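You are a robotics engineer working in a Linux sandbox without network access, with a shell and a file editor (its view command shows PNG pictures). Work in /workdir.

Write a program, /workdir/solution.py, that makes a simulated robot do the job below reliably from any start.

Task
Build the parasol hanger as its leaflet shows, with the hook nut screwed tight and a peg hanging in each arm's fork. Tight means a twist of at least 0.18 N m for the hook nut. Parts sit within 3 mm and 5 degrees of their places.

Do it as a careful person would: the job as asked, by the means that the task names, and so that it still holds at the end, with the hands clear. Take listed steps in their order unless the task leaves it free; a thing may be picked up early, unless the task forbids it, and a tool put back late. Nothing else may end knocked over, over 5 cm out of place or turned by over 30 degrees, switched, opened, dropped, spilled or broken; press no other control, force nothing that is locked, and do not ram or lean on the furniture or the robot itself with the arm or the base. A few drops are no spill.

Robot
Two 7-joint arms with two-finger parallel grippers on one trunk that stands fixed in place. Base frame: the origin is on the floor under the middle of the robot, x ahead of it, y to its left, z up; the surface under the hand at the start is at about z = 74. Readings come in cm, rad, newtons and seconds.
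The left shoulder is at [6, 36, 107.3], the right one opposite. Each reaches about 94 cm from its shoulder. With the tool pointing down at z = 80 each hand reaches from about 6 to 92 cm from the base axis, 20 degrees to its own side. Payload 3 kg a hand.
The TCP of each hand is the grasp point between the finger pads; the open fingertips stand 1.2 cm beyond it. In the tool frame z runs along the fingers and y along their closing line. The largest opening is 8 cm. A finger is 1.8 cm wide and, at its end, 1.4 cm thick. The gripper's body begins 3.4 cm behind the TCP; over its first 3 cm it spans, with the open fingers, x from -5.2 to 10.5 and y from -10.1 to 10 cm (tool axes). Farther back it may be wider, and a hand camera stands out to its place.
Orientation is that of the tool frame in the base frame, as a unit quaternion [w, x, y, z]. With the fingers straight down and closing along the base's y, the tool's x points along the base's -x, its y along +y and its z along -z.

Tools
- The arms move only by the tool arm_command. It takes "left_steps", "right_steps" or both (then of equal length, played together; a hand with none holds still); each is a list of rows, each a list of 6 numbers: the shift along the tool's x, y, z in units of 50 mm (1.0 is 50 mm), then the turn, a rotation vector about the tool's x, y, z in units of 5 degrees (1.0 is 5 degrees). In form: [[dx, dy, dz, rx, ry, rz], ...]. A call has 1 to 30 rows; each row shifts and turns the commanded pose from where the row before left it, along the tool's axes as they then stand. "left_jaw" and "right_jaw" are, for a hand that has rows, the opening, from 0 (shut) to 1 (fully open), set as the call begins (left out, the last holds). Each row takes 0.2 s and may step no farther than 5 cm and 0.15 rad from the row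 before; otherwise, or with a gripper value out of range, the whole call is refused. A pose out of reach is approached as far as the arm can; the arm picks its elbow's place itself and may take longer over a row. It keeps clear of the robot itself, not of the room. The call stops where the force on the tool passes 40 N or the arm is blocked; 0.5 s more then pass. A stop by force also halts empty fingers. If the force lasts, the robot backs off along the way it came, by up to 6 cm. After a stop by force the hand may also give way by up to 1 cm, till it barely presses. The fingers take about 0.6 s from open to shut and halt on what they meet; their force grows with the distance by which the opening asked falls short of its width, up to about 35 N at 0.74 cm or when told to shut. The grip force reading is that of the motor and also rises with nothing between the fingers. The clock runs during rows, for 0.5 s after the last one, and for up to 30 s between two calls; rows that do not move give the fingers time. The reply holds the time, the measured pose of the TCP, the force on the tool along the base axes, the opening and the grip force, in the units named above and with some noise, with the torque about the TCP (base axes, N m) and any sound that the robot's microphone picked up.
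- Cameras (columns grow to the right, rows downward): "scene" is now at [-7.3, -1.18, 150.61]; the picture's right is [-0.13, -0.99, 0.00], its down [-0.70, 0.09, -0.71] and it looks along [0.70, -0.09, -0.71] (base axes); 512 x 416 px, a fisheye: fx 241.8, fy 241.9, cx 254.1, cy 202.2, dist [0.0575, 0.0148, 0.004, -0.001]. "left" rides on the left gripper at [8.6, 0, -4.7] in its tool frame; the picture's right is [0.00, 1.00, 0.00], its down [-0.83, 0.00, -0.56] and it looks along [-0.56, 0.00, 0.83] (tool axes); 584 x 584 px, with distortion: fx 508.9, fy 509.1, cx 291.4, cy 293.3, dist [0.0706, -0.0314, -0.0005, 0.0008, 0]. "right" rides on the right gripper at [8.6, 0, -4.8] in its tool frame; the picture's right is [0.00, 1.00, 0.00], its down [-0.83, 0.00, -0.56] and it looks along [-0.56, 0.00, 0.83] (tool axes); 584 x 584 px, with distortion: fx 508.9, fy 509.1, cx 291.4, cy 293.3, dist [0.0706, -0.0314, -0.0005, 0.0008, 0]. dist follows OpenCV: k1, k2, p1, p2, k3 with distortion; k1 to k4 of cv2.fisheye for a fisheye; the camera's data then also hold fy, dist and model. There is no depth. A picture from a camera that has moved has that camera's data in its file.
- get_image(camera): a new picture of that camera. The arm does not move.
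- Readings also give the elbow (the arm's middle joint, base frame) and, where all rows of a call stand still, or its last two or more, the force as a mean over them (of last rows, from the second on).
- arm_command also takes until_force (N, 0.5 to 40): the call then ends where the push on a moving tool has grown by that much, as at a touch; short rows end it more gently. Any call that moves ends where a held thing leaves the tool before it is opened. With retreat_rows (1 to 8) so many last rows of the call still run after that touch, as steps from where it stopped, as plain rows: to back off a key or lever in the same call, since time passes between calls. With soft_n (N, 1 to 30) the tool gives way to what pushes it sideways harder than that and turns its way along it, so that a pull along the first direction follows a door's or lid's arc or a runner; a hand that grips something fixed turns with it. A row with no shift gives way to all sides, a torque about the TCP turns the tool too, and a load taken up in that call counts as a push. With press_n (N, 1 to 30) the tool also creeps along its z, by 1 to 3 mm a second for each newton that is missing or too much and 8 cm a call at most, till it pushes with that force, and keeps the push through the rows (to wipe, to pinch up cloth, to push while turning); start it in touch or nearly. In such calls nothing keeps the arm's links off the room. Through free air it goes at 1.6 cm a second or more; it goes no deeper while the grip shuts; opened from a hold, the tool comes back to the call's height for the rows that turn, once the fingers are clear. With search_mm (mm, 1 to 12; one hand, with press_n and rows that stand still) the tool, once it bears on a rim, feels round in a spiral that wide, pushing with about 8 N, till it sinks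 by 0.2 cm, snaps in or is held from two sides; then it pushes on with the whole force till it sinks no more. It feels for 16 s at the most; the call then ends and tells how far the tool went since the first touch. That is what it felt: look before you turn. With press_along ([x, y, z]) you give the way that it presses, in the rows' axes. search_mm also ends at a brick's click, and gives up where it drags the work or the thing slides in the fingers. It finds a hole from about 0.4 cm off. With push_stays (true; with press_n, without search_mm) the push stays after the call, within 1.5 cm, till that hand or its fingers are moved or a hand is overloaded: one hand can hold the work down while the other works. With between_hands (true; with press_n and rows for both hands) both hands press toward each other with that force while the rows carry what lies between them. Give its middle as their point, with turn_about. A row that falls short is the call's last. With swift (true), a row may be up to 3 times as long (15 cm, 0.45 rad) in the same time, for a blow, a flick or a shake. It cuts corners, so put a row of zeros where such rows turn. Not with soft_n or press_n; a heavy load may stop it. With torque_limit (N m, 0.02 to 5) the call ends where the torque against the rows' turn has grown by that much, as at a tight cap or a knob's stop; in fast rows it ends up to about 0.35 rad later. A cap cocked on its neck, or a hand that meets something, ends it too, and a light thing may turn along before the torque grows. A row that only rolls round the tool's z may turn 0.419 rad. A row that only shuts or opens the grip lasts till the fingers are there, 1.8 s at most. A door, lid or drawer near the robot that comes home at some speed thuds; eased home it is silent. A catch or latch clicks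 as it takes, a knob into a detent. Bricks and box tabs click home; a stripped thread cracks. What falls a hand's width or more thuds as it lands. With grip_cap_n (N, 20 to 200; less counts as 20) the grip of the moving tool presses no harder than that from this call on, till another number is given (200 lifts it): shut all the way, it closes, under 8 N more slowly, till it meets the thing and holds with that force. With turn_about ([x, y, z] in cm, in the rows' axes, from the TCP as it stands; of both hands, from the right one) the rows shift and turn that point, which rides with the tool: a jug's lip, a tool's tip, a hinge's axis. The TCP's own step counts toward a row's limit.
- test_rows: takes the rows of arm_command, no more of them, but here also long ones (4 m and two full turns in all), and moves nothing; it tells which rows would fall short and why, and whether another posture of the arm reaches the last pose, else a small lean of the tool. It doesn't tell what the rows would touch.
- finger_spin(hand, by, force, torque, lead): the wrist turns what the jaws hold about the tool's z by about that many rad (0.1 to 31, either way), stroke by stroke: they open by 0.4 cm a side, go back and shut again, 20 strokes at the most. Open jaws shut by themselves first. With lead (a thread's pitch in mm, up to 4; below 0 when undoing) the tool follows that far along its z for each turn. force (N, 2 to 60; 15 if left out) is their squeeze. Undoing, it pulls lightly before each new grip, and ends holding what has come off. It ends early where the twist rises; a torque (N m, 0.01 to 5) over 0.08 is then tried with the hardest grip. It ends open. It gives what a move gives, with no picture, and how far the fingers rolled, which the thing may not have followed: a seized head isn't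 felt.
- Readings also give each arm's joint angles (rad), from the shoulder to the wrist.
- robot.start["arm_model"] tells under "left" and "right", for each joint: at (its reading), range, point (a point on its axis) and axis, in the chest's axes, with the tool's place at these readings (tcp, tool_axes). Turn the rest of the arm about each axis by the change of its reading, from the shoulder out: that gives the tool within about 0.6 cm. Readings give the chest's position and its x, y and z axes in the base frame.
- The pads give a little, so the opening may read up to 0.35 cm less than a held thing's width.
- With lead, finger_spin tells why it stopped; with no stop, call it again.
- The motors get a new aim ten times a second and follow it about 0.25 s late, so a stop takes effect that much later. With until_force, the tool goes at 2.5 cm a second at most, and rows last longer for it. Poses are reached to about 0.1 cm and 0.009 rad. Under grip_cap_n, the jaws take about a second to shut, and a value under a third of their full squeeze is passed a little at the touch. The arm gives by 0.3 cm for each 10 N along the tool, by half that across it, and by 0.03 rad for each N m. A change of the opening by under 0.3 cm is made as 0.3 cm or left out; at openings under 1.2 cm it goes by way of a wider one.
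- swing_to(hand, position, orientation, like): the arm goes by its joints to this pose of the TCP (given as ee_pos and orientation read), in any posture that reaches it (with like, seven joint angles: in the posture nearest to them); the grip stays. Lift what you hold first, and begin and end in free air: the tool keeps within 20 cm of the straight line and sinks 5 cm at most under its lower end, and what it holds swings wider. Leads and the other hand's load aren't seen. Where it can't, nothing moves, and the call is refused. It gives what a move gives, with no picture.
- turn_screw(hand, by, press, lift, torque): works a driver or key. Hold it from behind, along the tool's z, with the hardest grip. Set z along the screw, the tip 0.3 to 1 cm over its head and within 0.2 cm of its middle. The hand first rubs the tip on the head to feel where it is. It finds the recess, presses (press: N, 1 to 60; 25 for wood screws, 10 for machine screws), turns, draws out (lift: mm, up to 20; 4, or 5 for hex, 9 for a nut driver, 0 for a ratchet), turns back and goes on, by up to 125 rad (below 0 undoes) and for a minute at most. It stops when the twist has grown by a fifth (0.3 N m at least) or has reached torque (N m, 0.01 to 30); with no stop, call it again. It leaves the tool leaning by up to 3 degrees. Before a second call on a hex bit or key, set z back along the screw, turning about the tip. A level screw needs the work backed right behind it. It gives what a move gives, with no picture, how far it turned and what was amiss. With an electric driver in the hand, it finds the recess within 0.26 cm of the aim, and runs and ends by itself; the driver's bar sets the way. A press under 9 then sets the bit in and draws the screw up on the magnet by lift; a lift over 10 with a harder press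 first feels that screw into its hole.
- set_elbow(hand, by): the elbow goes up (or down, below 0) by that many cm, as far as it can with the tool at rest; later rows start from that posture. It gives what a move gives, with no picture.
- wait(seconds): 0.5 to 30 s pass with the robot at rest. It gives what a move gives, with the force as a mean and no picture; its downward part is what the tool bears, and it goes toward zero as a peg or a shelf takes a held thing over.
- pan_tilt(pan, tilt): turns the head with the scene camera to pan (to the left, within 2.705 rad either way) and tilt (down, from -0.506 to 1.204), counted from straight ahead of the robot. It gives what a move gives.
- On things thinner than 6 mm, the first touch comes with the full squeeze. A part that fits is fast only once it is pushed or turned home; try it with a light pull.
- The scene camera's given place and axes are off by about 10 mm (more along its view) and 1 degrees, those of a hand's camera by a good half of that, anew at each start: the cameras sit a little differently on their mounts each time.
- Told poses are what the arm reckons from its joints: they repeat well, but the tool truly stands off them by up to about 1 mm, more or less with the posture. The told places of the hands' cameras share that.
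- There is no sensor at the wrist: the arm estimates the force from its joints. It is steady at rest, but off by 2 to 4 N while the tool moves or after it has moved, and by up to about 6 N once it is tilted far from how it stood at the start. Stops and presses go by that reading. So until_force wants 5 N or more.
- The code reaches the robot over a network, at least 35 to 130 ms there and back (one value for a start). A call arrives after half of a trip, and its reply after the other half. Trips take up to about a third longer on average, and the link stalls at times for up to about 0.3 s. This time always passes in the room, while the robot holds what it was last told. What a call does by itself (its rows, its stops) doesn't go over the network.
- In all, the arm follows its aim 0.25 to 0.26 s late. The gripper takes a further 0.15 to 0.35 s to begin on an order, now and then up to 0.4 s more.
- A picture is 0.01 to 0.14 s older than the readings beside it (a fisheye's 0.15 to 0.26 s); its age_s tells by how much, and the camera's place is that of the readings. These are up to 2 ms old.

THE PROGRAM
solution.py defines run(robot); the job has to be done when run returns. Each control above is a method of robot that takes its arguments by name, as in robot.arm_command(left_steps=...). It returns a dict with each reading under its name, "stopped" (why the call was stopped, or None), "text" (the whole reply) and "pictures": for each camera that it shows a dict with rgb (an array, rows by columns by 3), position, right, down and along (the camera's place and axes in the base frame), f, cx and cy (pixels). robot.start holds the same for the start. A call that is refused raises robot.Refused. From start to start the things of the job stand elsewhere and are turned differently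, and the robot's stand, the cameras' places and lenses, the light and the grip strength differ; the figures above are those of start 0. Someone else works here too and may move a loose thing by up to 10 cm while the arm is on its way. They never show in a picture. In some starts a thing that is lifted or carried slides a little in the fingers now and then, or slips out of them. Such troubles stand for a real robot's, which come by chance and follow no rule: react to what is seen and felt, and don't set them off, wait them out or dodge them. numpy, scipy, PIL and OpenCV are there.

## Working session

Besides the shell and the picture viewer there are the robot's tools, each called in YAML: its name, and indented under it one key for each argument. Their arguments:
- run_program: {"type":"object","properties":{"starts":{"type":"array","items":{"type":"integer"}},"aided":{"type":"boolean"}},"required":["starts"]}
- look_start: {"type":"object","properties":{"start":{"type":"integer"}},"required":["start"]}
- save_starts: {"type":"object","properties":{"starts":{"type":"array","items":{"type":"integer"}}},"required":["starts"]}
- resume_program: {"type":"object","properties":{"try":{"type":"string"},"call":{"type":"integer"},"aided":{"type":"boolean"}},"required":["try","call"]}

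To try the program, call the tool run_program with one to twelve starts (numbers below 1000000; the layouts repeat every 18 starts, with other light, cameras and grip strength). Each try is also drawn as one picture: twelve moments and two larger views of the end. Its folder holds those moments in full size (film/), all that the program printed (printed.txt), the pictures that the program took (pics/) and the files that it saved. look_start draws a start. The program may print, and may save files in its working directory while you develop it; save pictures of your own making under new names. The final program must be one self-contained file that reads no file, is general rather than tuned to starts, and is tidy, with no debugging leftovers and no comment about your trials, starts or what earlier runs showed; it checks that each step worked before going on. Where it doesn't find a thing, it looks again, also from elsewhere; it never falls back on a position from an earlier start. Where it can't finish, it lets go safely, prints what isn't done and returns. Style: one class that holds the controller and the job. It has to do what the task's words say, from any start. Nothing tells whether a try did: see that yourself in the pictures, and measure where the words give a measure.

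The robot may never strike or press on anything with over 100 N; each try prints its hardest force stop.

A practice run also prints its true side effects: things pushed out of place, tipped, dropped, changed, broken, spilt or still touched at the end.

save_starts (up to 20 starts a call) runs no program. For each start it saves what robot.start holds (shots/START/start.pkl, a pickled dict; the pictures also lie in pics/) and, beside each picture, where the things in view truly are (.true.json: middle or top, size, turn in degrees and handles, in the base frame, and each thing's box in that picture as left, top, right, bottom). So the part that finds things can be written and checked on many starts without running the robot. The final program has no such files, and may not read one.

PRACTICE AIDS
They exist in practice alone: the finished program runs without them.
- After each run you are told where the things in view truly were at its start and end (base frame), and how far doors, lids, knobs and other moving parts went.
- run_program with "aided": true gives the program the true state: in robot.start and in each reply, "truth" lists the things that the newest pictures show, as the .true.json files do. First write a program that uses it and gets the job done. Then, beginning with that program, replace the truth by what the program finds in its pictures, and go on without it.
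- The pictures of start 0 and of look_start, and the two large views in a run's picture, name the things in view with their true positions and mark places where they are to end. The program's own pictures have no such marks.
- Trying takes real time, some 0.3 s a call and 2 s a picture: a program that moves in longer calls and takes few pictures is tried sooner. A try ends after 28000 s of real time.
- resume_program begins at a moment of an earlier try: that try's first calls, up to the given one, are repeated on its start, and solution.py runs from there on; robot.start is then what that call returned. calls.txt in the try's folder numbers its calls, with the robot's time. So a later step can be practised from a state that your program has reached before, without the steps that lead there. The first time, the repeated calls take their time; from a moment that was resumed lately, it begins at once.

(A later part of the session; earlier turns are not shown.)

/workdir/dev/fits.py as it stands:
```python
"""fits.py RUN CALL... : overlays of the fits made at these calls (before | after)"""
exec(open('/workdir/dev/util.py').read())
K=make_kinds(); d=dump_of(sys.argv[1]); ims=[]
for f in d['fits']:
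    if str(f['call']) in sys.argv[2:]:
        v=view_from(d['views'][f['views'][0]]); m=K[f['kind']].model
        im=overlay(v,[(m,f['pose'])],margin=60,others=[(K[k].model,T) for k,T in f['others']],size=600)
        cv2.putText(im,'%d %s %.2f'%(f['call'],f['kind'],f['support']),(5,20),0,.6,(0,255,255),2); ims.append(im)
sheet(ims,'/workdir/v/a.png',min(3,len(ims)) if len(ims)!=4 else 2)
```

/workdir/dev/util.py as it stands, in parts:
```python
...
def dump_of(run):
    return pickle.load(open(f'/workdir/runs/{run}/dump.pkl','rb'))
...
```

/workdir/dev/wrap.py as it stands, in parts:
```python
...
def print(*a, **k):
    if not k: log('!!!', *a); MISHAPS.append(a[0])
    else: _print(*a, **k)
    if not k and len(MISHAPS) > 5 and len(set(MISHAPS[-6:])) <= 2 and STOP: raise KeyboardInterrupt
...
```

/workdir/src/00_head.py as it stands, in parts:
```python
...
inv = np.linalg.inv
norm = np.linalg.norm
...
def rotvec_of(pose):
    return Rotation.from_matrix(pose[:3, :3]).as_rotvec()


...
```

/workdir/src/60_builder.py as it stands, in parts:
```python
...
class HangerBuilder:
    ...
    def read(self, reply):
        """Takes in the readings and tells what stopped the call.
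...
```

```bash
cd /workdir; dev/lg 015_start10 78 96; echo ...; dev/lg 015_start10 138 152; echo ...; dev/lg 015_start10 205 238;  echo ...; dev/lg 015_start10 335 353 | head -30
```

```text
 = measure_load disc[30.81 -7.89 81.06|-0.2 -0.3 -89.7] -> fit[30.97 -7.93 81.20|0.8 0.8 -89.8] sup 0.80 n335
 = line_up left -> seat[30.80 -7.90 74.07|0.0 0.0 -90.0] 0.3s
 #79 156.7 l 4 [30.8, -7.89, 76.36] F [-1.4, -0.5, 1.3] Tz -0.08 w 5.66 
 #80 158.9 l 8 {'uf': 6} [30.8, -7.92, 75.25] F [0.0, -0.3, 1.5] Tz -0.04 w 5.66 
> release left [0.00 0.00 7.00|0.0 0.0 0.0]
 #81 160.0 l 1 {'left_jaw': 0.95} [30.8, -7.92, 75.25] F [0.1, 0.0, 1.0] Tz -0.04 w 7.64 
 #82 161.2 l 3 [30.81, -7.9, 82.16] F [0.5, -0.3, 1.1] Tz -0.11 w 7.64 
> confirm left disc[30.79 -7.96 73.99|0.0 -0.1 -89.8]
 = measure disc[30.79 -7.96 73.99|0.0 -0.1 -89.8] -> fit[30.91 -8.04 73.85|-0.2 -0.6 -89.6] sup 0.91 n313
> restage (18)
 = direct_plan (18) -> None 1.2s
 = passing_plan (18) -> None 0.9s
 = direct_plan (18) -> plan(nut[73.97 -8.17 75.79|-99.7 -10.2 -13.8] right [0.06 -0.35 0.79|0.0 -68.5 -81.0] cost 4.6 None) 1.7s
 #85 171.3 swing l [27.97, 50.0, 115.97] F [0.7, -0.2, 0.7] Tz -0.16 w 7.64 dq 0.00
> grasp right nut[73.97 -8.17 75.79|-99.7 -10.2 -13.8] grip[0.06 -0.35 0.79|0.0 -68.5 -81.0] [0.00 0.00 7.00|0.0 0.0 0.0]
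 #86 172.5 r 1 {'right_jaw': np.float64(0.575)} [27.98, -49.99, 116.0] F [1.3, 0.0, -1.0] Tz 0.0 w 4.6 
 #87 176.6 swing r [74.22, -7.3, 83.03] F [2.9, -1.8, -1.0] Tz 0.14 w 4.6 dq 0.04
 = measure nut[73.97 -8.17 75.79|-99.7 -10.2 -13.8] -> fit[73.80 -8.07 75.77|-99.2 -12.1 -13.7] sup 0.68 n448
 #90 179.4 r 1 [74.0, -7.32, 80.21] F [0.0, 0.6, 0.2] Tz -0.05 w 4.6 
 #91 181.8 r 9 {'uf': 8} [74.04, -7.31, 76.01] F [0.7, 0.5, 2.4] Tz 0.07 w 4.6 
 #92 183.6 r 1 {'right_jaw': 0.0} [73.97, -7.22, 76.02] F [-0.7, -0.1, 0.5] Tz 0.04 w 2.92 
 #93 185.3 r 5 [73.95, -7.3, 82.97] F [2.1, 1.0, -1.6] Tz -0.03 w 2.92 
> set_down right (54)
 #94 186.6 r 1 [73.47, -8.09, 86.87] F [-0.7, 0.6, 1.1] Tz -0.04 w 2.92 
 #95 190.3 swing r [58.41, 2.26, 83.46] F [1.1, 0.3, 0.9] Tz -0.02 w 0.0 stopped (right hand): the held thing left the tool; the commanded pose is now the measured one stopped (right hand): the held thing left 
!!! Mishap: the nut slipped out of the right hand
CHECKPOINT 95
> survey
 #96 191.7 l 1 {'left_jaw': 1.0} [28.02, 50.05, 115.98] F [-1.4, -0.1, 0.8] Tz -0.04 w 8.0 
...
 #138 289.2 l 5 [58.05, 1.8, 84.27] F [2.0, -0.5, 1.4] Tz -0.13 w 2.89 
 #139 292.7 swing l [52.02, -9.95, 88.06] F [-3.2, 1.7, -0.4] Tz 0.07 w 2.89 dq 0.04
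> grasp right nut[52.02 -9.61 87.36|-50.7 -2.1 178.1] grip[0.00 0.00 6.00|180.0 0.0 0.0] [-0.01 -5.42 4.43|0.0 0.0 0.0]
 #140 294.1 r 1 {'right_jaw': 0.3075} [28.01, -49.99, 116.03] F [2.1, -0.4, 0.8] Tz -0.05 w 2.42 
 #141 296.6 swing r [51.93, -19.65, 95.51] F [1.7, 0.3, 0.3] Tz 0.17 w 2.42 dq 0.11
 = measure nut[52.00 -9.61 87.35|-50.8 -2.1 178.0] -> fit[51.86 -10.04 87.63|-50.2 -3.7 172.9] sup 0.39 n353
!!! Mishap: the nut is not where it was
CHECKPOINT 143
> put_aside left
> set_down left (54)
 #144 305.0 swing l [22.6, -5.15, 82.97] F [0.0, 0.1, 0.6] Tz 0.03 w 2.89 dq 0.02
 = measure_load nut[22.68 -4.41 82.77|-99.5 7.9 178.3] -> fit[22.84 -4.73 82.65|-103.8 8.0 176.6] sup 0.67 n177
 = line_up left -> seat[22.69 -4.43 75.79|-99.4 7.9 178.7] 0.3s
 #147 307.6 l 3 [22.65, -4.82, 77.16] F [-0.1, 0.3, 1.0] Tz -0.11 w 2.89 
 #148 309.8 l 8 {'uf': 6} [22.61, -4.86, 76.11] F [-0.1, 0.0, 2.0] Tz -0.01 w 2.89 
> release left [0.00 0.00 7.00|0.0 0.0 0.0]
 #149 311.1 l 1 {'left_jaw': np.float64(0.575)} [22.6, -4.85, 76.11] F [-0.2, -0.1, 2.2] Tz -0.01 w 4.6 
 #150 312.4 l 3 [22.61, -4.82, 83.09] F [-0.1, 0.8, -0.4] Tz -0.06 w 4.6 
> confirm left nut[22.70 -4.44 75.72|-99.6 8.1 178.9]
 = measure nut[22.70 -4.44 75.72|-99.6 8.1 178.9] -> fit[22.84 -4.71 75.82|-102.3 -0.6 -179.5] sup 0.74 n332
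!!! Mishap: the nut did not stay where it was put
CHECKPOINT 152
> survey
...
 #205 429.2 l 4 [61.45, 5.88, 96.39] F [-0.4, -0.7, -2.1] Tz -0.03 w 1.36 
 #206 430.2 l 1 [61.68, 5.9, 100.33] F [-0.9, -1.8, -0.6] Tz -0.03 w 1.36 
 #207 431.1 swing l [61.7, 5.94, 100.33] F [-0.2, 0.3, -0.2] Tz -0.04 w 1.36 dq 0.02
 #208 432.1 l 2 [61.47, 5.9, 96.35] F [-0.9, -0.3, 0.3] Tz -0.07 w 1.36 
 = measure_load post[61.14 5.79 81.14|0.4 -0.3 179.8] -> fit[60.56 5.64 81.30|0.5 -3.6 179.9] sup 0.94 n318
 = measure foot[61.14 5.84 74.01|-0.1 0.1 -0.0] -> fit[61.11 5.84 73.98|-0.1 0.2 0.1] sup 0.89 n488
 = line_up left -> seat[61.11 5.84 75.13|0.1 -0.2 -179.9] 0.6s
 #211 435.5 l 5 {'uf': 8} [61.25, 5.8, 94.59] F [0.1, 0.0, 0.3] Tz -0.04 w 1.36 
 #212 437.7 l 23 {'uf': 8} [61.27, 5.84, 93.74] F [-1.1, -0.5, -0.3] Tz -0.03 w 1.36 STOP8
 = measure_load post[61.12 5.86 78.66|-0.1 -0.2 180.0] -> fit[61.28 5.80 78.62|-0.2 -0.0 179.9] sup 0.94 n314
 #215 440.1 l 2 [61.26, 5.92, 94.54] F [-0.4, -0.7, -0.6] Tz 0.02 w 1.36 
 #216 441.5 l 4 [61.23, 5.93, 96.21] F [-0.3, -0.7, -0.8] Tz -0.09 w 1.36 
 #217 442.5 l 1 [61.2, 6.07, 100.21] F [-0.2, 0.2, -1.1] Tz 0.07 w 1.36 
 #218 443.4 swing l [61.24, 5.94, 100.28] F [-0.2, 0.1, -0.4] Tz -0.01 w 1.36 dq 0.04
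 #219 444.4 l 2 [61.27, 5.93, 96.18] F [-0.8, -1.2, 0.7] Tz -0.06 w 1.36 
 = measure_load post[61.13 5.93 81.09|-0.0 -0.2 179.9] -> fit[62.05 5.79 80.95|0.1 3.4 180.0] sup 0.86 n340
 = measure foot[61.11 5.84 73.98|-0.1 0.2 0.1] -> fit[61.13 5.85 73.98|-0.1 0.1 -0.0] sup 0.89 n486
 = line_up left -> seat[61.14 5.85 75.13|0.1 -0.1 180.0] 0.5s
 #222 447.4 l 4 {'uf': 8} [61.49, 5.89, 94.66] F [-0.9, -0.1, 0.1] Tz -0.01 w 1.36 
 #223 449.6 l 23 {'uf': 8} [61.49, 5.87, 93.98] F [-1.4, -0.1, 1.0] Tz -0.07 w 1.36 STOP8
 = measure_load post[61.15 5.80 78.75|0.2 -0.3 180.0] -> fit[61.17 5.67 78.74|0.3 -0.8 179.9] sup 0.84 n341
 #226 452.0 l 2 [61.42, 5.84, 94.69] F [-1.0, -1.0, -0.4] Tz -0.16 w 1.36 
 #227 453.4 l 4 [61.46, 5.9, 96.35] F [-0.7, 0.5, -1.2] Tz -0.11 w 1.36 
 #228 454.4 l 1 [61.64, 5.89, 100.29] F [0.5, -1.0, -1.6] Tz -0.07 w 1.36 
 #229 455.3 swing l [61.63, 5.88, 100.33] F [-0.2, -0.7, -1.4] Tz 0.01 w 1.36 dq 0.06
 #230 456.3 l 2 [61.43, 5.87, 96.4] F [-1.4, 0.2, 0.2] Tz 0.01 w 1.36 
 = measure_load post[61.16 5.91 81.16|-0.2 -0.0 -180.0] -> fit[60.69 5.74 81.27|0.1 -2.9 179.8] sup 0.94 n334
 = measure foot[61.13 5.85 73.98|-0.1 0.1 -0.0] -> fit[61.13 5.84 73.98|-0.1 0.1 -0.1] sup 0.89 n483
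 = line_up left -> seat[61.13 5.84 75.13|0.1 -0.1 179.9] 0.7s
 #233 459.7 l 5 {'uf': 8} [61.31, 5.88, 94.58] F [-0.4, 0.4, 0.5] Tz -0.02 w 1.36 
 #234 462.1 l 23 {'uf': 8} [61.37, 5.92, 93.66] F [-1.2, 0.1, -1.3] Tz 0.01 w 1.36 STOP9
 = measure_load post[61.20 5.93 78.56|-0.1 -0.1 179.8] -> fit[61.23 5.83 78.56|-0.1 -0.6 179.8] sup 0.94 n323
 #237 464.6 l 2 [61.22, 5.81, 94.63] F [-0.4, 1.4, -1.0] Tz -0.04 w 1.36 
 #238 466.0 l 4 [61.18, 5.84, 96.26] F [-0.6, 0.6, -1.2] Tz -0.18 w 1.36 
!!! Mishap: the post does not go in
CHECKPOINT 238
> put_aside left
> set_down left (54)
...
 #335 635.6 r 1 {'right_jaw': 0.3} [27.98, -50.01, 116.03] F [3.1, -1.3, 0.0] Tz 0.05 w 2.42 
 #336 639.0 swing r [30.97, 2.42, 83.34] F [1.6, -1.0, 0.5] Tz 0.0 w 2.42 dq 0.04
 = measure arm[30.95 -1.53 74.20|0.4 -0.2 90.0] -> fit[30.74 -1.50 74.15|0.0 0.2 90.0] sup 0.75 n356
 #339 641.4 r 1 [30.73, 2.56, 80.49] F [0.1, -2.8, 0.6] Tz 0.01 w 2.42 
 #340 643.8 r 9 {'uf': 8} [30.76, 2.51, 76.3] F [1.1, -1.5, -0.7] Tz 0.08 w 2.42 
 #341 645.0 r 1 {'right_jaw': 0.0} [30.75, 2.5, 76.29] F [1.3, -1.5, -0.6] Tz 0.07 w 0.51 
 #342 646.7 r 5 [30.66, 2.44, 83.25] F [1.3, -3.6, -1.1] Tz -0.01 w 0.51 
> insert right (6)
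 #343 649.3 swing r [57.43, 9.76, 99.04] F [-1.0, -0.1, 0.1] Tz -0.02 w 0.51 dq 0.07
 #344 650.4 r 2 [57.31, 9.77, 95.04] F [-0.7, -0.9, 0.6] Tz 0.04 w 0.51 
 = measure_load arm[60.06 6.94 92.81|1.4 -1.6 134.9] -> fit[60.13 6.83 94.38|2.3 31.0 135.3] sup 0.73 n124
 = measure hub[61.01 5.88 89.04|2.1 -0.0 89.9] -> fit[61.03 6.03 89.18|2.4 1.2 89.8] sup 0.71 n1197
 = line_up right -> seat[59.98 7.10 89.52|2.6 -0.9 134.7] 1.7s
 #347 654.8 r 5 {'uf': 8} [57.84, 9.54, 94.71] F [-1.0, -0.6, 0.8] Tz -0.13 w 0.51 
 #348 657.9 r 12 {'uf': 8} [57.8, 9.58, 92.48] F [-0.1, 1.4, 7.1] Tz 0.15 w 0.51 
 = measure_load arm[60.05 7.18 89.68|2.4 -0.6 134.8] -> fit[60.23 6.93 90.34|1.5 10.7 135.0] sup 0.63 n19
 #351 660.9 r 5 [57.9, 9.53, 94.6] F [-0.3, -0.3, -0.8] Tz -0.09 w 0.51 
 #352 662.1 r 3 [57.94, 9.53, 95.71] F [0.8, 0.1, -0.8] Tz -0.07 w 0.51 
!!! Mishap: the arm is held so that it cannot be put in
CHECKPOINT 352
> put_aside right
!!! Mishap: there is no place to put the arm down
CHECKPOINT 352
> put_aside right
!!! Mishap: there is no place to put the arm down
CHECKPOINT 352
> put_aside right
!!! Mishap: there is no place to put the arm down
CHECKPOINT 352
> put_aside right
```

```bash
cd /workdir; dev/lg 015_start10 190 204; python dev/fits.py 015_start10 210 214 221 225 346 350
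```

```text
 = measure post[73.15 24.44 74.07|-0.0 0.1 48.0] -> fit[73.00 24.48 73.95|-0.1 0.1 48.4] sup 0.83 n393
 #192 407.4 l 1 [73.01, 24.42, 93.29] F [0.7, 1.5, 0.6] Tz 0.05 w 3.2 
 #193 409.8 l 9 {'uf': 8} [72.98, 24.51, 89.04] F [0.1, 0.4, 1.6] Tz -0.13 w 3.2 
 #194 411.1 l 1 {'left_jaw': 0.0} [72.96, 24.52, 89.03] F [-0.3, 0.6, 1.6] Tz -0.12 w 1.36 
 #195 412.7 l 5 [72.98, 24.5, 96.05] F [-0.3, 1.4, -0.5] Tz 0.03 w 1.36 
> insert left (4)
 #196 418.8 swing l [61.16, 5.94, 100.46] F [-1.3, -0.3, 0.4] Tz -0.04 w 1.36 dq 0.04
 #197 419.9 l 2 [61.13, 5.93, 96.4] F [-1.6, -1.5, 0.5] Tz -0.07 w 1.36 
 = measure_load post[61.11 5.91 81.26|0.1 -0.1 -179.7] -> fit[62.12 5.81 81.20|-0.1 4.2 179.7] sup 0.82 n396
 = measure foot[61.10 5.88 74.14|-0.0 -0.0 0.1] -> fit[61.14 5.84 74.01|-0.1 0.1 -0.0] sup 0.87 n472
 = line_up left -> seat[61.14 5.84 75.16|0.1 -0.1 180.0] 0.9s
 #200 423.2 l 5 {'uf': 8} [61.47, 5.92, 94.79] F [-2.0, -0.9, -0.6] Tz -0.05 w 1.36 
 #201 425.4 l 23 {'uf': 8} [61.54, 5.89, 93.97] F [-0.6, -1.3, 0.3] Tz 0.02 w 1.36 STOP8
 = measure_load post[61.19 5.83 78.72|0.2 -0.2 179.9] -> fit[61.18 5.66 78.75|0.4 -0.9 -179.4] sup 0.83 n346
 #204 427.8 l 2 [61.44, 5.87, 94.74] F [1.4, -1.6, -1.5] Tz -0.14 w 1.36 
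```

View /workdir/v/a.png

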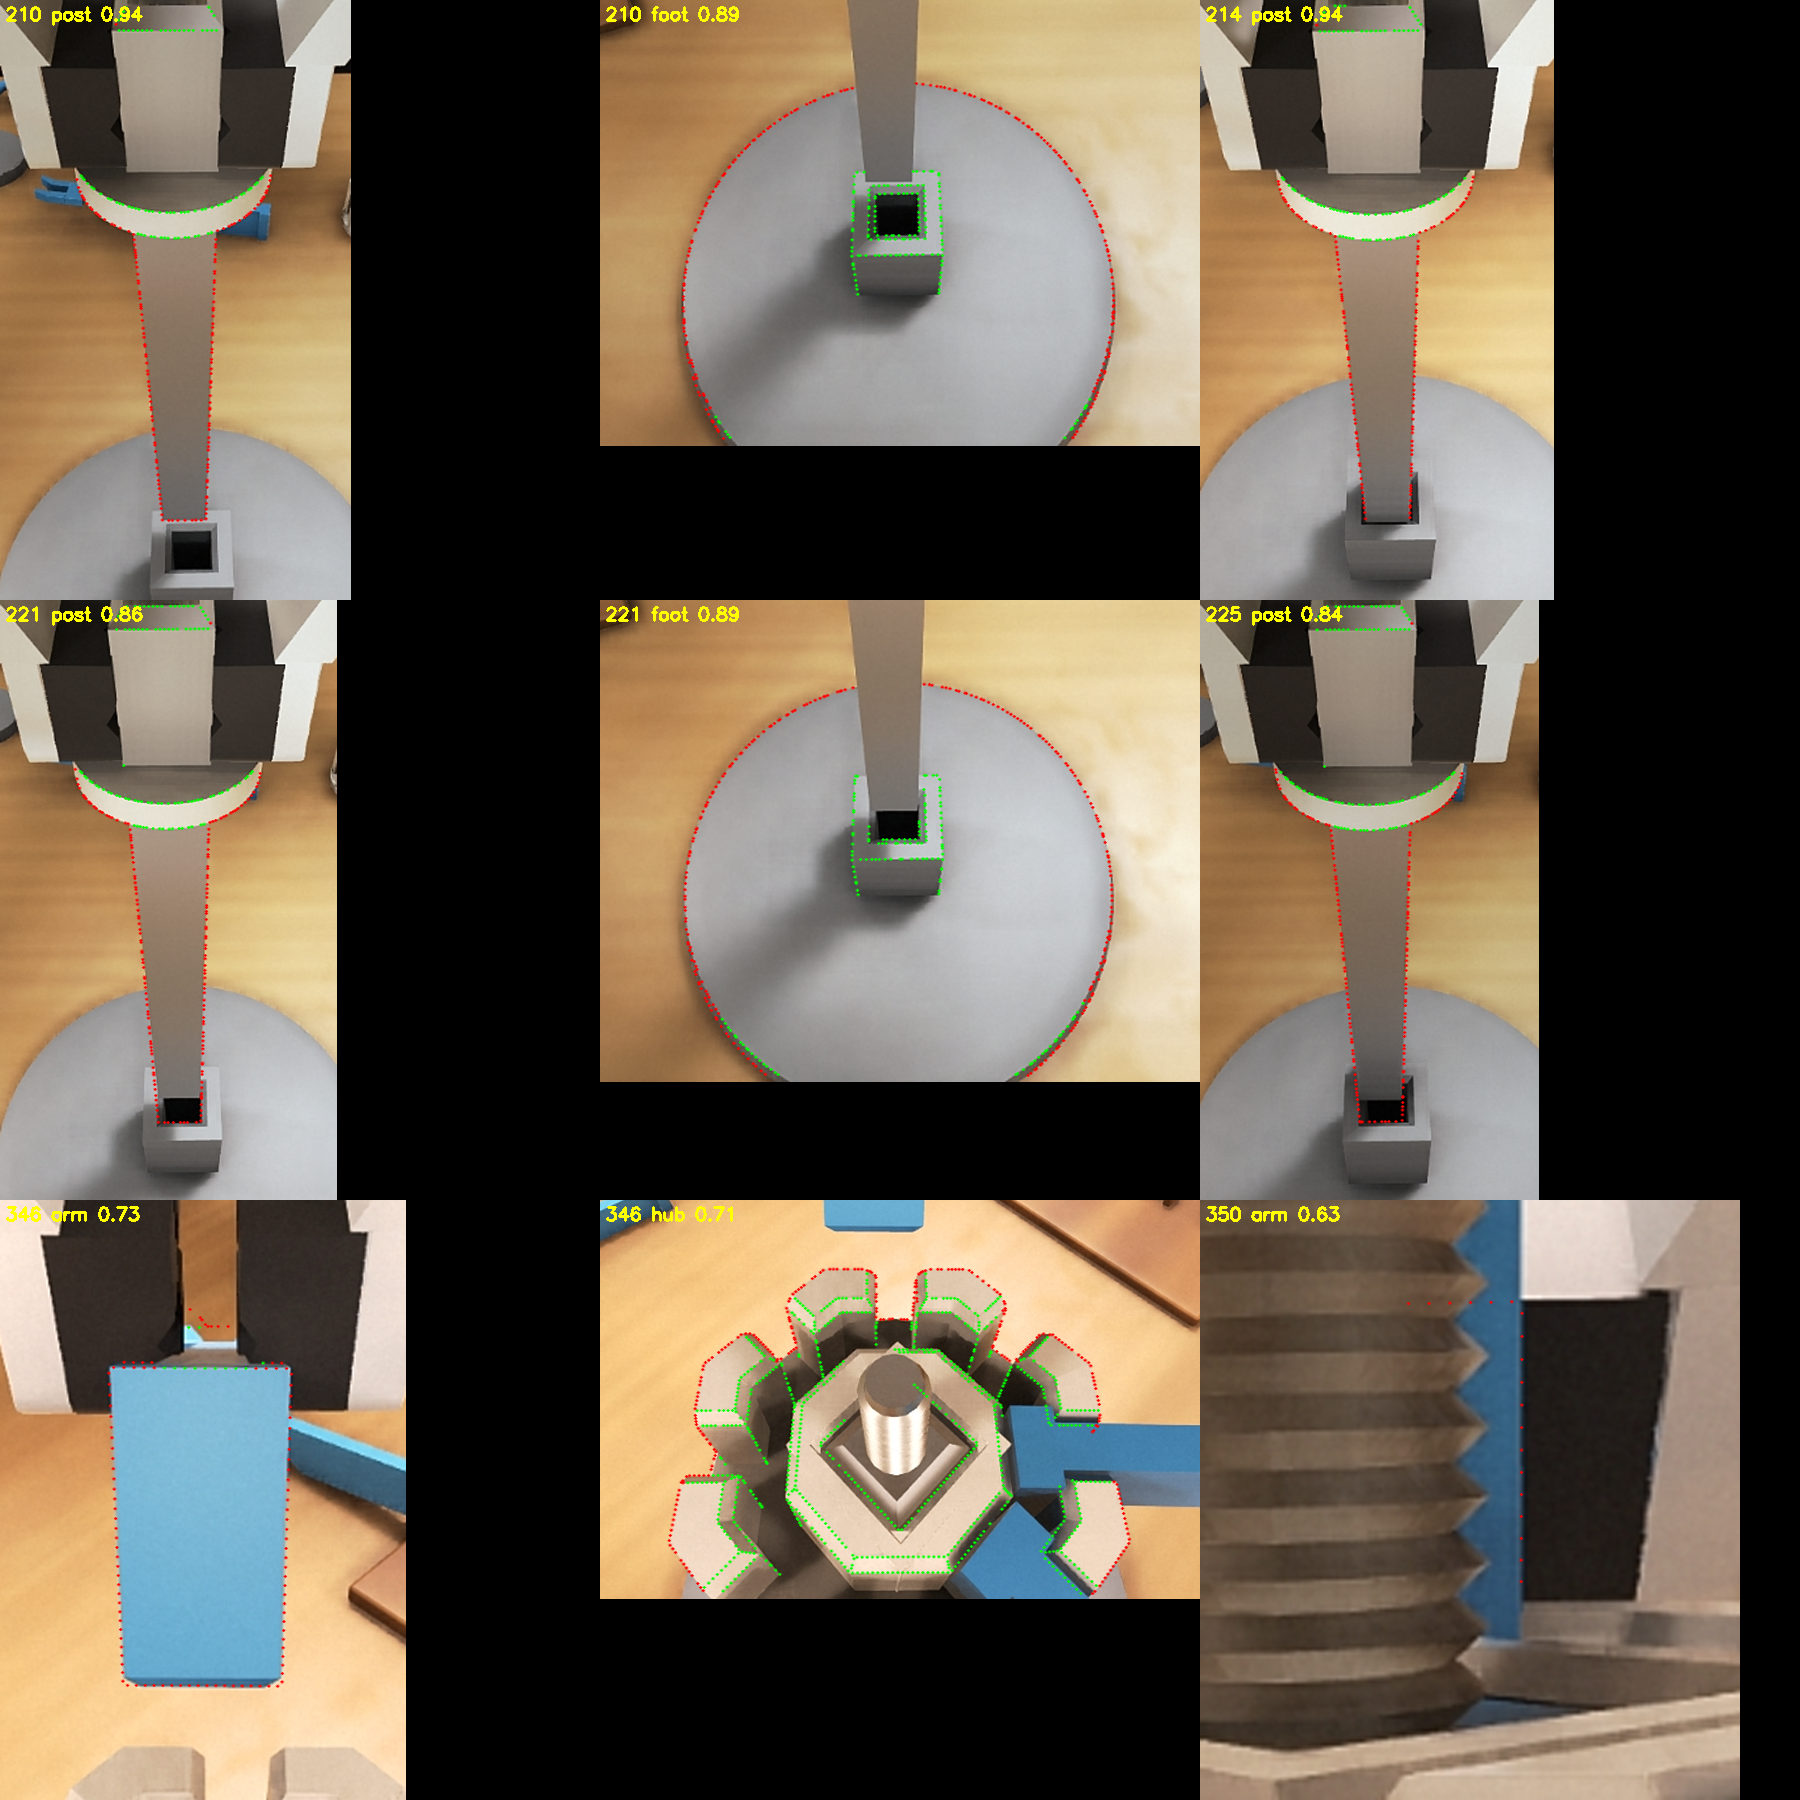

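```bash
cd /workdir; cat > dev/slid.py <<'E'
exec(open('/workdir/dev/util.py').read())
for run in sys.argv[1:]:
    d=dump_of(run); print(run, sum(f['held'] for f in d['fits']))
    for f in d['fits']:
        if f['held']:
            T=d['views'][f['views'][0]]['tool']; D=inv(T)@f['pose']@inv(f['before'])@T
            r=np.degrees(rotvec_of(D))
            if norm(D[:3,3])>.3 or norm(r)>3.5 or f['support']<.55: print('  ',f['call'],f['kind'],D[:3,3].round(2),r.round(1),'%.2f'%f['support'])
E
python dev/slid.py 015_start{10,17,1,2,14} | cut -c1-90 | head -120
```

```text
015_start10 22
   146 nut [-0.32  0.12  0.21] [-0.1  3.9  1.9] 0.67
   199 post [-0.15  0.14  0.09] [0.2 4.3 0.7] 0.82
   210 post [ 0.28  0.12 -0.12] [-0.1 -3.3 -0.1] 0.94
   221 post [-0.02  0.11  0.15] [-0.1  3.6  0. ] 0.86
   232 post [ 0.28  0.1  -0.08] [-0.3 -2.8  0.2] 0.94
   346 arm [-0.4   0.01  1.01] [-0.7 32.6  0.7] 0.73
   350 arm [-0.11  0.11  0.15] [ 0.7 11.3 -0.5] 0.63
015_start17 68
   115 arm [-0.07 -0.09  0.19] [ 5.1  0.2 -0.1] 0.69
   133 nut [ 0.13 -0.06 -0.11] [ 1.8 -1.1  1.6] 0.32
   189 post [-0.23 -0.08  0.22] [-0.1  3.8  0.3] 0.67
   253 arm [-0.02 -0.02  0.18] [-0.1  7.5  0.3] 0.72
   260 arm [-0.01  0.01 -0.14] [-0.1 -7.5 -0.5] 0.56
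   264 arm [0.01 0.01 0.13] [-0.   7.8  0.5] 0.66
   271 arm [-0.01 -0.02 -0.19] [ 0.  -7.8 -0.5] 0.56
   275 arm [-0.48  0.04  0.17] [0.  7.2 0.3] 0.55
   282 arm [ 0.53 -0.01 -0.12] [ 0.1 -7.2 -0.1] 0.40
   286 arm [ 0.05 -0.02  0.22] [-0.   8.   0.1] 0.23
   306 arm [ 0.57  0.01 -0.35] [ -0.1 -16.   -1.4] 0.46
   313 arm [-0.55 -0.15  0.48] [ 0.2 16.1  1.3] 0.91
   317 arm [ 0.12 -0.08  0.02] [-0.   2.9 -0.4] 0.46
   360 arm [-0.11  0.02  0.16] [-0.1  6.8 -0.3] 0.70
   367 arm [ 0.    0.   -0.13] [ 0.1 -6.6  0.2] 0.75
   371 arm [-0.1   0.04  0.16] [ 0.1  8.2 -0.2] 0.70
   378 arm [ 0.08  0.   -0.2 ] [-0.1 -8.2  0.2] 0.64
   382 arm [0.03 0.02 0.14] [0.1 7.8 0.4] 0.70
   389 arm [ 0.01 -0.01 -0.13] [-0.  -7.8 -0.3] 0.59
   393 arm [ 0.03 -0.02  0.14] [-0.   7.4  0.4] 0.69
   400 arm [ 0.03 -0.09 -0.15] [ 0.2 -7.3 -0.4] 0.69
   424 arm [ 0.6  -0.03 -0.14] [ 0.  -8.2 -0.8] 0.65
   431 arm [-0.48  0.01  0.14] [-0.2  7.8  0.6] 0.75
   435 arm [-0.48  0.02 -0.02] [ 0.1  0.2 -0.2] 0.63
   442 arm [ 0.57 -0.08  0.03] [-0.2 -0.6  0.4] 0.63
   446 arm [-0.42 -0.04 -0.  ] [ 0.   0.2 -0.2] 0.59
   453 arm [ 0.49 -0.01  0.07] [0.  0.5 0.3] 0.72
   480 arm [ 0.62 -0.02 -0.15] [-0.  -7.4 -1. ] 0.66
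   487 arm [-0.31  0.    0.12] [-0.   7.1  1. ] 0.76
   513 arm [ 0.09 -0.05 -0.1 ] [ 0.1  2.  -1.2] 0.02
   535 arm [ 0.69 -0.04  0.05] [-0.  10.3 -1. ] 0.14
   556 arm [0.11 0.04 0.03] [-1.6  7.8 -0.4] 0.74
   567 arm [ 0.11  0.02 -0.09] [ 0.5  4.1 -0.2] 0.58
   578 arm [ 0.15  0.01 -0.03] [ 0.5  0.3 -0.2] 0.49
   589 arm [ 0.19 -0.   -0.03] [ 0.   0.1 -0.2] 0.35
   611 arm [-0.43 -0.08 -0.  ] [ 0.1  0.8 -0.2] 0.72
   618 arm [ 0.54 -0.08 -0.01] [-0.2 -0.6  0.2] 0.83
015_start1 61
   96 hub [-0.03 -0.09  0.02] [0.4 2.  0.4] 0.17
   148 post [-0.1  -0.05  0.16] [-0.1  3.5  0.4] 0.84
   159 post [ 0.24 -0.12 -0.16] [-0.2 -2.8  0. ] 0.92
   281 arm [ 0.07  0.01 -0.02] [-0.  -0.4  0.1] 0.53
   335 arm [ 0.65  0.18 -0.21] [-0.  -8.   0.8] 0.44
   342 arm [-0.43  0.21  0.22] [-0.1  8.1 -0.7] 0.92
   346 arm [ 0.75  0.18 -0.31] [  0.  -17.1   1.2] 0.58
   353 arm [-0.4   0.24  0.48] [-0.  17.1 -1.1] 0.91
   409 arm [ 0.51  0.16 -0.18] [-0.7 -8.3  0.2] 0.61
   416 arm [-0.25  0.2   0.21] [ 0.4  8.7 -0.1] 0.93
   420 arm [ 0.28  0.17 -0.41] [ -0.7 -15.1   0.8] 0.59
   427 arm [0.1  0.2  0.38] [ 0.5 15.5 -0.8] 0.94
   431 arm [ 0.77  0.18 -0.33] [ -0.6 -17.    0.7] 0.54
   438 arm [-0.38  0.23  0.46] [ 0.3 17.2 -0.8] 0.92
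   442 arm [ 0.73  0.19 -0.25] [  0.  -18.2   1.3] 0.52
   449 arm [-0.43  0.06  0.1 ] [-0.  11.4 -1.2] 0.72
   472 arm [ 0.71  0.17 -0.23] [  0.1 -18.9   1.3] 0.57
   479 arm [-0.4   0.19  0.43] [ 0.2 19.4 -1.3] 0.93
   483 arm [ 0.73  0.17 -0.28] [  0.1 -17.9   1.7] 0.52
   490 arm [-0.41  0.23  0.46] [-0.1 17.8 -1.7] 0.93
   494 arm [ 0.75  0.16 -0.31] [  0.  -17.8   1.4] 0.51
   501 arm [-0.38  0.21  0.47] [-0.3 17.8 -1.5] 0.93
   505 arm [ 0.75  0.18 -0.28] [  0.  -17.8   1.6] 0.53
   512 arm [-0.5   0.04  0.4 ] [-0.2 17.7 -1.6] 0.94
   535 arm [ 0.59 -0.11  0.  ] [-0.1 -0.4  0.1] 0.63
   542 arm [-0.41 -0.1  -0.09] [ 0.1  0.4 -0.1] 0.94
   546 arm [ 0.14 -0.13 -0.16] [-0.1 -6.9  0.6] 0.68
   553 arm [ 0.1  -0.08  0.08] [-0.   6.9 -0.7] 0.90
   599 arm [ 0.65  0.19 -0.17] [-0.1 -8.2  0.5] 0.56
   606 arm [-0.36  0.16  0.23] [-0.1  8.5 -0.5] 0.93
   621 arm [ 0.72  0.19 -0.29] [ -0.  -18.    1.2] 0.68
   628 arm [-0.43  0.21  0.49] [ 0.1 18.7 -1.3] 0.91
   632 arm [ 0.74  0.17 -0.32] [  0.  -18.1   1.4] 0.69
   638 arm [-0.44  0.04  0.46] [-0.2 18.6 -1.4] 0.52
015_start2 71
   176 nut [-0.36 -0.06  0.11] [-0.3  2.7 -0.6] 0.55
   207 arm [-1.08 -0.09  0.03] [-0.2 -6.4  0.1] 0.55
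   338 arm [ 0.61 -0.02 -0.24] [  0.1 -10.2   0.3] 0.67
   345 arm [-0.46  0.02  0.32] [ 0.1 10.1 -0.2] 0.89
   349 arm [-0.53 -0.    0.06] [-0.  -0.4  0.1] 0.53
   356 arm [ 0.53 -0.02  0.03] [ 0.1  0.4 -0. ] 0.84
   360 arm [ 0.62 -0.   -0.25] [  0.1 -12.    0.4] 0.65
   367 arm [-0.45 -0.    0.36] [-0.  11.8 -0.4] 0.90
   371 arm [ 0.   -0.03 -0.11] [-0.  -4.5  0.2] 0.47
   426 arm [ 0.12 -0.01 -0.26] [  0.1 -10.3   0.2] 0.76
   433 arm [0.14 0.11 0.3 ] [ 0.1 10.1 -0.1] 0.74
   437 arm [0.08 0.08 0.05] [ 0.   0.4 -0.1] 0.51
   458 arm [-0.03 -0.09  0.11] [0.1 1.  0.2] 0.45
   481 arm [ 0.14  0.09 -0.3 ] [  0.2 -12.5   0.7] 0.67
   488 arm [0.09 0.15 0.35] [-0.3 12.6 -0.7] 0.94
   492 arm [ 0.09  0.11 -0.09] [ 0.  -5.6  0.5] 0.68
   499 arm [0.06 0.12 0.16] [-0.   5.8 -0.4] 0.95
   503 arm [ 0.11  0.09 -0.1 ] [ 0.  -5.6  0.3] 0.66
   510 arm [0.06 0.13 0.14] [-0.1  5.7 -0.4] 0.95
   514 arm [ 0.08  0.11 -0.11] [ 0.1 -5.4  0.3] 0.67
   520 arm [ 0.06 -0.03  0.17] [-0.1  5.6 -0.3] 0.89
   542 arm [ 0.1   0.08 -0.35] [  0.  -12.4   0.4] 0.63
   549 arm [0.05 0.14 0.4 ] [-0.  12.6 -0.4] 0.93
   553 arm [ 0.21  0.1  -0.13] [-0.  -7.   0.2] 0.65
   560 arm [-0.05  0.08  0.21] [-0.   7.1 -0.2] 0.94
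   564 arm [ 0.08  0.11 -0.09] [ 0.1 -5.8  0.3] 0.64
   571 arm [0.09 0.14 0.18] [-0.   5.9 -0.3] 0.94
   575 arm [ 0.38  0.1  -0.11] [ 0.1 -7.5  0.4] 0.62
   628 arm [ 0.25  0.08 -0.35] [  0.1 -14.5   0.5] 0.64
   635 arm [-0.07  0.1   0.43] [-0.4 14.7 -0.6] 0.91
   639 arm [ 0.32  0.09 -0.16] [-0.  -8.2  0.1] 0.60
   646 arm [-0.26  0.1   0.23] [-0.2  8.4 -0.1] 0.92
   650 arm [ 0.54  0.1  -0.09] [-0.  -7.3  0.1] 0.74
   657 arm [-0.48  0.12  0.19] [-0.1  7.3 -0.1] 0.92
   661 arm [0.41 0.1  0.05] [-0.1 -0.2 -0.1] 0.60
   667 arm [-0.37 -0.03  0.01] [-0.   0.5  0.1] 0.90
   689 arm [ 0.51  0.08 -0.12] [ 0.  -8.6  0.3] 0.77
   696 arm [-0.45  0.07  0.22] [ 0.   8.6 -0.3] 0.91
```

```bash
cd /workdir; sed -i 's/^    if str(f\[.call.\]) in sys.argv\[2:\]:/    if str(f["call"]) in sys.argv[2:] or str(f["call"])+("h" if f["held"] else "p") in sys.argv[2:]:/; s/size=600)/size=int(os.environ.get("S",450)))/; s/^K=make_kinds/import os; K=make_kinds/; s/min(3,len(ims)) if len(ims)!=4 else 2/int(os.environ.get("C",4))/' dev/fits.py; python dev/fits.py 015_start17 253h 260h 275h 282h 306h 313h 513h 535h
```

```text
(no output)
```

View /workdir/v/a.png

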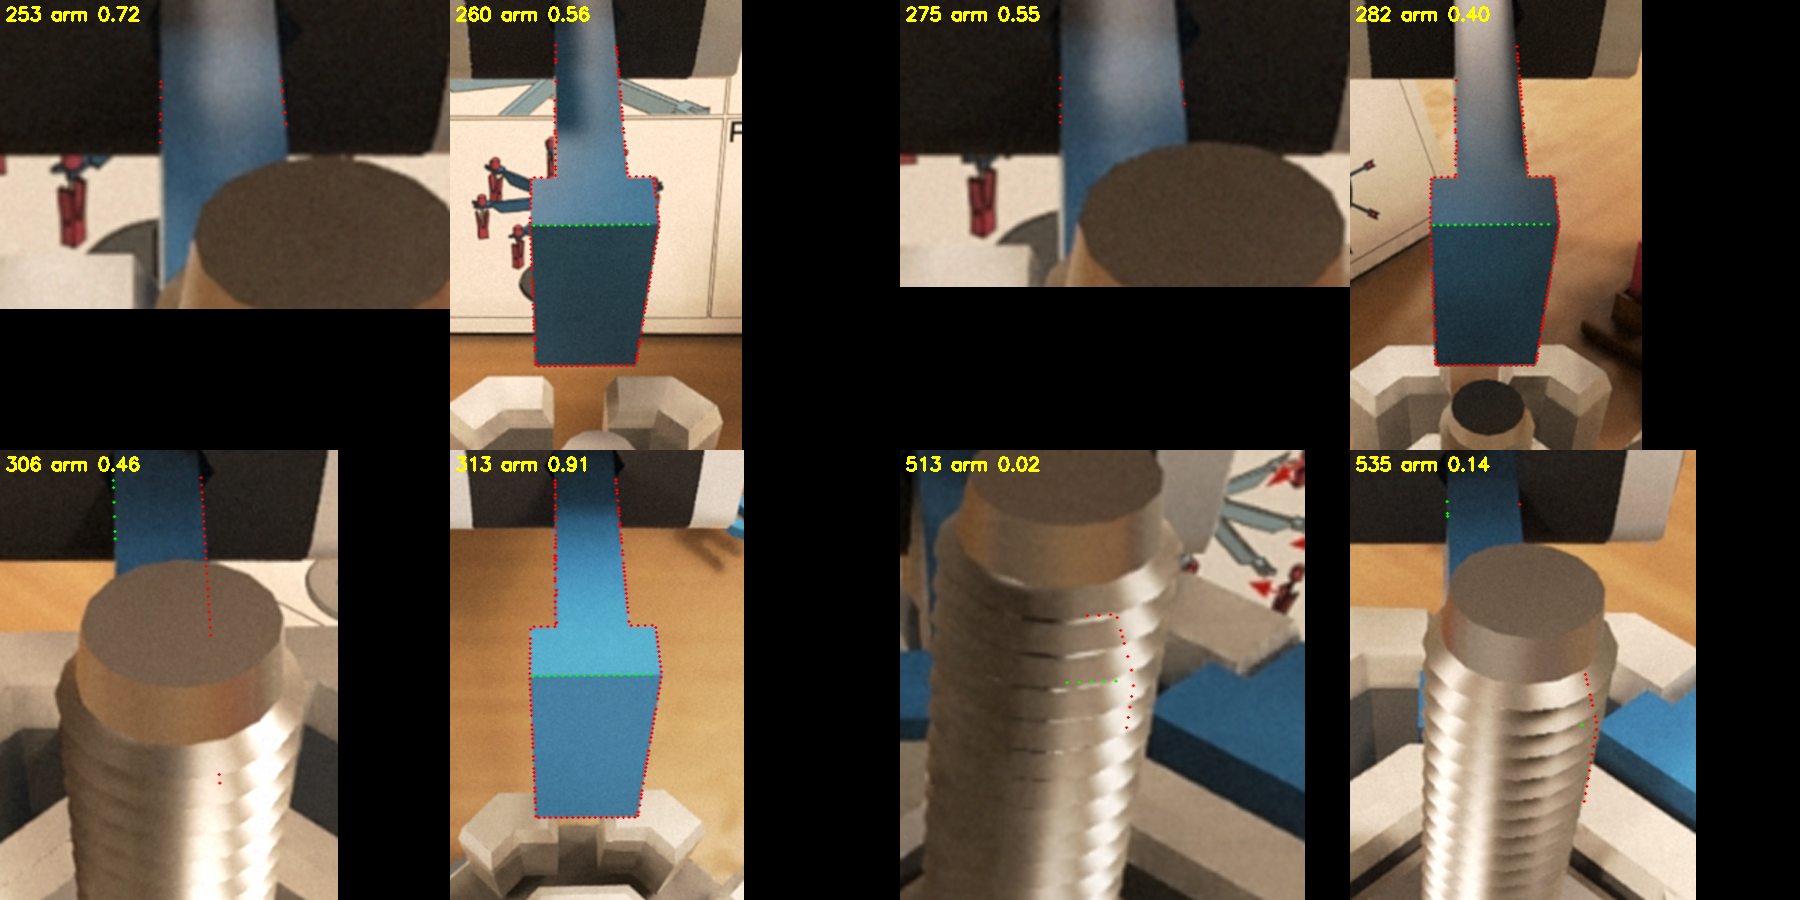

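```bash
cd /workdir; dev/lg 015_start1 84 102 170| grep -v "^ #"; echo ...; dev/lg 015_start1 103 250 170 | grep -E "hub|!!!" | grep -v STOCK | head -24; echo; dev/lg 015_start7 230 262 170; python dev/fits.py 015_start1 89 96 102 172 
```

```text
 = measure disc[30.81 2.90 74.00|0.2 0.2 -0.1] -> fit[30.82 2.91 74.00|0.3 1.2 -0.1] sup 0.76 n323
> restage (4)
 = direct_plan (4) -> plan(hub[81.82 16.96 74.09|0.6 -0.2 14.4] left [-0.01 -0.00 2.17|180.0 1.0 180.0] cost 10.7 None) 0.5s
> grasp left hub[81.82 16.96 74.09|0.6 -0.2 14.4] grip[-0.01 -0.00 2.17|180.0 1.0 180.0] [0.00 0.00 7.00|0.0 0.0 0.0]
 = measure hub[81.82 16.96 74.09|0.6 -0.2 14.4] -> fit[81.72 16.97 74.06|-0.1 -0.2 14.3] sup 0.80 n1259
> set_down left (54)
 = measure_load hub[44.28 -16.00 81.05|-0.2 -0.1 179.9] -> fit[44.33 -15.89 81.02|-0.6 2.0 179.4] sup 0.17 n1261
 = line_up left -> seat[44.30 -16.00 74.06|0.0 0.0 180.0] 5.7s
> release left [0.00 0.00 7.00|0.0 0.0 0.0]
> confirm left hub[44.36 -16.04 74.42|0.0 0.0 179.8]
 = measure hub[44.36 -16.04 74.42|0.0 0.0 179.8] -> fit[44.45 -16.10 74.17|1.0 1.3 179.1] sup 0.31 n1220
!!! Mishap: the hub did not stay where it was put
CHECKPOINT 102
> survey
...
> add hub
 = passing_plan (33) -> plan(hub[44.26 -16.38 76.55|-179.0 -1.4 14.4] left [0.01 -0.00 0.80|0.0 1.4 180.0] cost 0.5 ('[0.00 0.00 1.91|-180.0 12.0 -90.0]', '[43.95 -9.20 8
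> grasp left hub[44.26 -16.38 76.55|-179.0 -1.4 14.4] grip[0.01 -0.00 0.80|0.0 1.4 180.0] [0.00 0.00 7.00|0.0 0.0 0.0]
 = measure hub[44.26 -16.38 76.55|-179.0 -1.4 14.4] -> fit[44.25 -16.19 76.34|-179.4 0.3 15.0] sup 0.39 n514
!!! Mishap: the hub is not where it was
> add hub
 = passing_plan (18) -> plan(hub[44.24 -16.42 76.63|178.2 -2.9 16.1] left [0.03 -0.00 0.80|0.0 2.9 180.0] cost 0.5 ('[0.00 0.00 1.91|-180.0 12.0 -90.0]', '[51.97 -9.20 88
> grasp left hub[44.24 -16.42 76.63|178.2 -2.9 16.1] grip[0.03 -0.00 0.80|0.0 2.9 180.0] [0.00 0.00 7.00|0.0 0.0 0.0]
 = measure hub[44.24 -16.42 76.63|178.2 -2.9 16.1] -> fit[44.26 -16.16 76.34|179.6 0.4 14.8] sup 0.39 n537
!!! Mishap: the hub is not where it was
> add hub
 = direct_plan (50) -> plan(hub[44.26 -16.41 74.14|-1.2 0.8 15.3] left [0.00 0.00 1.91|180.0 -12.0 90.0] cost 2.6 None) 2.1s
> grasp left hub[44.26 -16.41 74.14|-1.2 0.8 15.3] grip[0.00 0.00 1.91|180.0 -12.0 90.0] [0.00 0.00 7.00|0.0 0.0 0.0]
 = measure hub[44.26 -16.41 74.14|-1.2 0.8 15.3] -> fit[44.27 -16.07 74.09|-0.3 0.1 14.8] sup 0.77 n1195

 #230 424.1 r 9 {'uf': 8} [36.09, 10.56, 76.28] F [-3.2, -2.2, 0.1] Tz 0.02 w 2.4 
 #231 425.3 r 1 {'right_jaw': 0.0} [36.09, 10.57, 76.29] F [-3.0, -2.2, 0.1] Tz 0.01 w 0.5 
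 #232 426.8 r 5 [36.0, 10.61, 83.25] F [-1.8, 1.2, 0.8] Tz -0.06 w 0.5 
> insert right (8)
 #233 429.6 swing r [71.68, 1.11, 102.92] F [-3.7, -1.4, 2.2] Tz 0.02 w 0.5 dq 0.01
 #234 431.0 r 4 [71.68, 1.1, 94.94] F [-1.7, -2.0, 2.2] Tz 0.15 w 0.5 
 = measure_load arm[67.68 1.14 92.80|0.2 0.1 -0.5] -> fit[67.77 1.16 92.72|0.0 -0.4 -0.6] sup 0.88 n179
 = measure hub[66.16 1.12 89.05|0.2 0.0 89.7] -> fit[65.97 1.15 89.11|0.0 -0.2 89.5] sup 0.76 n1432
 = line_up right -> seat[67.47 1.14 89.42|0.2 0.0 -0.5] 1.4s
 #237 434.4 r 3 {'uf': 8} [71.37, 1.11, 93.9] F [-1.9, -0.9, 2.2] Tz 0.2 w 0.5 
 #238 437.4 r 12 {'uf': 8} [71.44, 1.12, 91.63] F [-1.9, -0.2, 3.5] Tz 0.15 w 0.5 
 = measure_load arm[67.49 1.17 89.51|0.1 0.3 -0.6] -> fit[68.03 1.17 88.96|0.1 -14.2 -1.1] sup 0.62 n36
 #241 440.3 r 5 [71.37, 1.11, 93.87] F [-1.1, -0.1, 0.3] Tz 0.01 w 0.5 
 #242 441.4 r 3 [71.42, 1.11, 94.97] F [-0.9, -0.8, -0.8] Tz -0.17 w 0.5 
 #243 442.6 r 2 [71.48, 1.09, 98.95] F [-1.8, -2.4, -1.6] Tz 0.0 w 0.5 
 #244 444.1 swing r [70.53, -3.48, 98.41] F [-2.1, -1.1, -0.9] Tz -0.13 w 0.5 dq 0.01
 #245 445.1 r 2 [69.8, -2.76, 94.5] F [-1.0, -1.4, 0.1] Tz 0.02 w 0.5 
 = measure_load arm[67.04 0.05 92.82|0.0 0.1 -45.4] -> fit[66.91 0.15 93.03|-0.0 3.1 -44.9] sup 0.64 n179
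 = measure hub[65.97 1.15 89.11|0.0 -0.2 89.5] -> fit[66.06 1.09 89.11|-0.1 -0.1 89.6] sup 0.76 n1355
 = line_up right -> seat[67.11 0.02 89.43|0.1 0.0 -45.4] 1.4s
 #248 448.5 r 3 {'uf': 8} [70.01, -2.89, 93.48] F [-0.5, -1.0, 1.3] Tz 0.01 w 0.5 
 #249 451.3 r 12 {'uf': 8} [70.04, -2.84, 92.2] F [-1.6, -1.4, 0.7] Tz 0.07 w 0.5 STOP11
 = measure_load arm[67.09 0.05 90.59|-0.0 0.1 -45.2] -> fit[67.01 0.12 90.89|0.3 11.3 -45.1] sup 0.74 n153
 #252 453.6 r 3 [69.92, -2.89, 93.47] F [-1.8, -1.4, -0.6] Tz -0.06 w 0.5 
 #253 454.8 r 3 [69.91, -2.89, 94.5] F [-1.2, 0.3, -0.6] Tz -0.17 w 0.5 
 #254 455.7 r 1 [70.41, -3.56, 98.37] F [-2.4, -0.6, -0.6] Tz 0.02 w 0.5 
 #255 457.3 swing r [71.52, 1.08, 98.88] F [-1.6, -0.4, 0.0] Tz 0.09 w 0.5 dq 0.02
 #256 458.2 r 2 [71.46, 1.06, 95.02] F [-2.3, 0.0, 2.8] Tz 0.07 w 0.5 
 = measure_load arm[67.52 1.08 92.92|0.2 0.2 -0.4] -> fit[67.49 1.06 92.88|0.1 1.7 -0.4] sup 0.72 n183
 = measure hub[66.06 1.09 89.11|-0.1 -0.1 89.6] -> fit[65.96 1.09 89.17|1.2 -0.0 89.3] sup 0.14 n1470
!!! Mishap: the hub is not where it was
CHECKPOINT 258
> put_aside right
> set_down right (54)
 #259 462.8 r 2 [71.53, 1.01, 98.94] F [-2.1, 0.6, 1.2] Tz 0.06 w 0.5 
 #260 465.3 swing r [36.15, 10.47, 87.27] F [-0.5, 0.3, -0.7] Tz 0.0 w 0.5 dq 0.01
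 #261 466.2 r 2 [36.16, 10.56, 83.21] F [-1.5, 0.2, 1.5] Tz 0.12 w 0.5 
```

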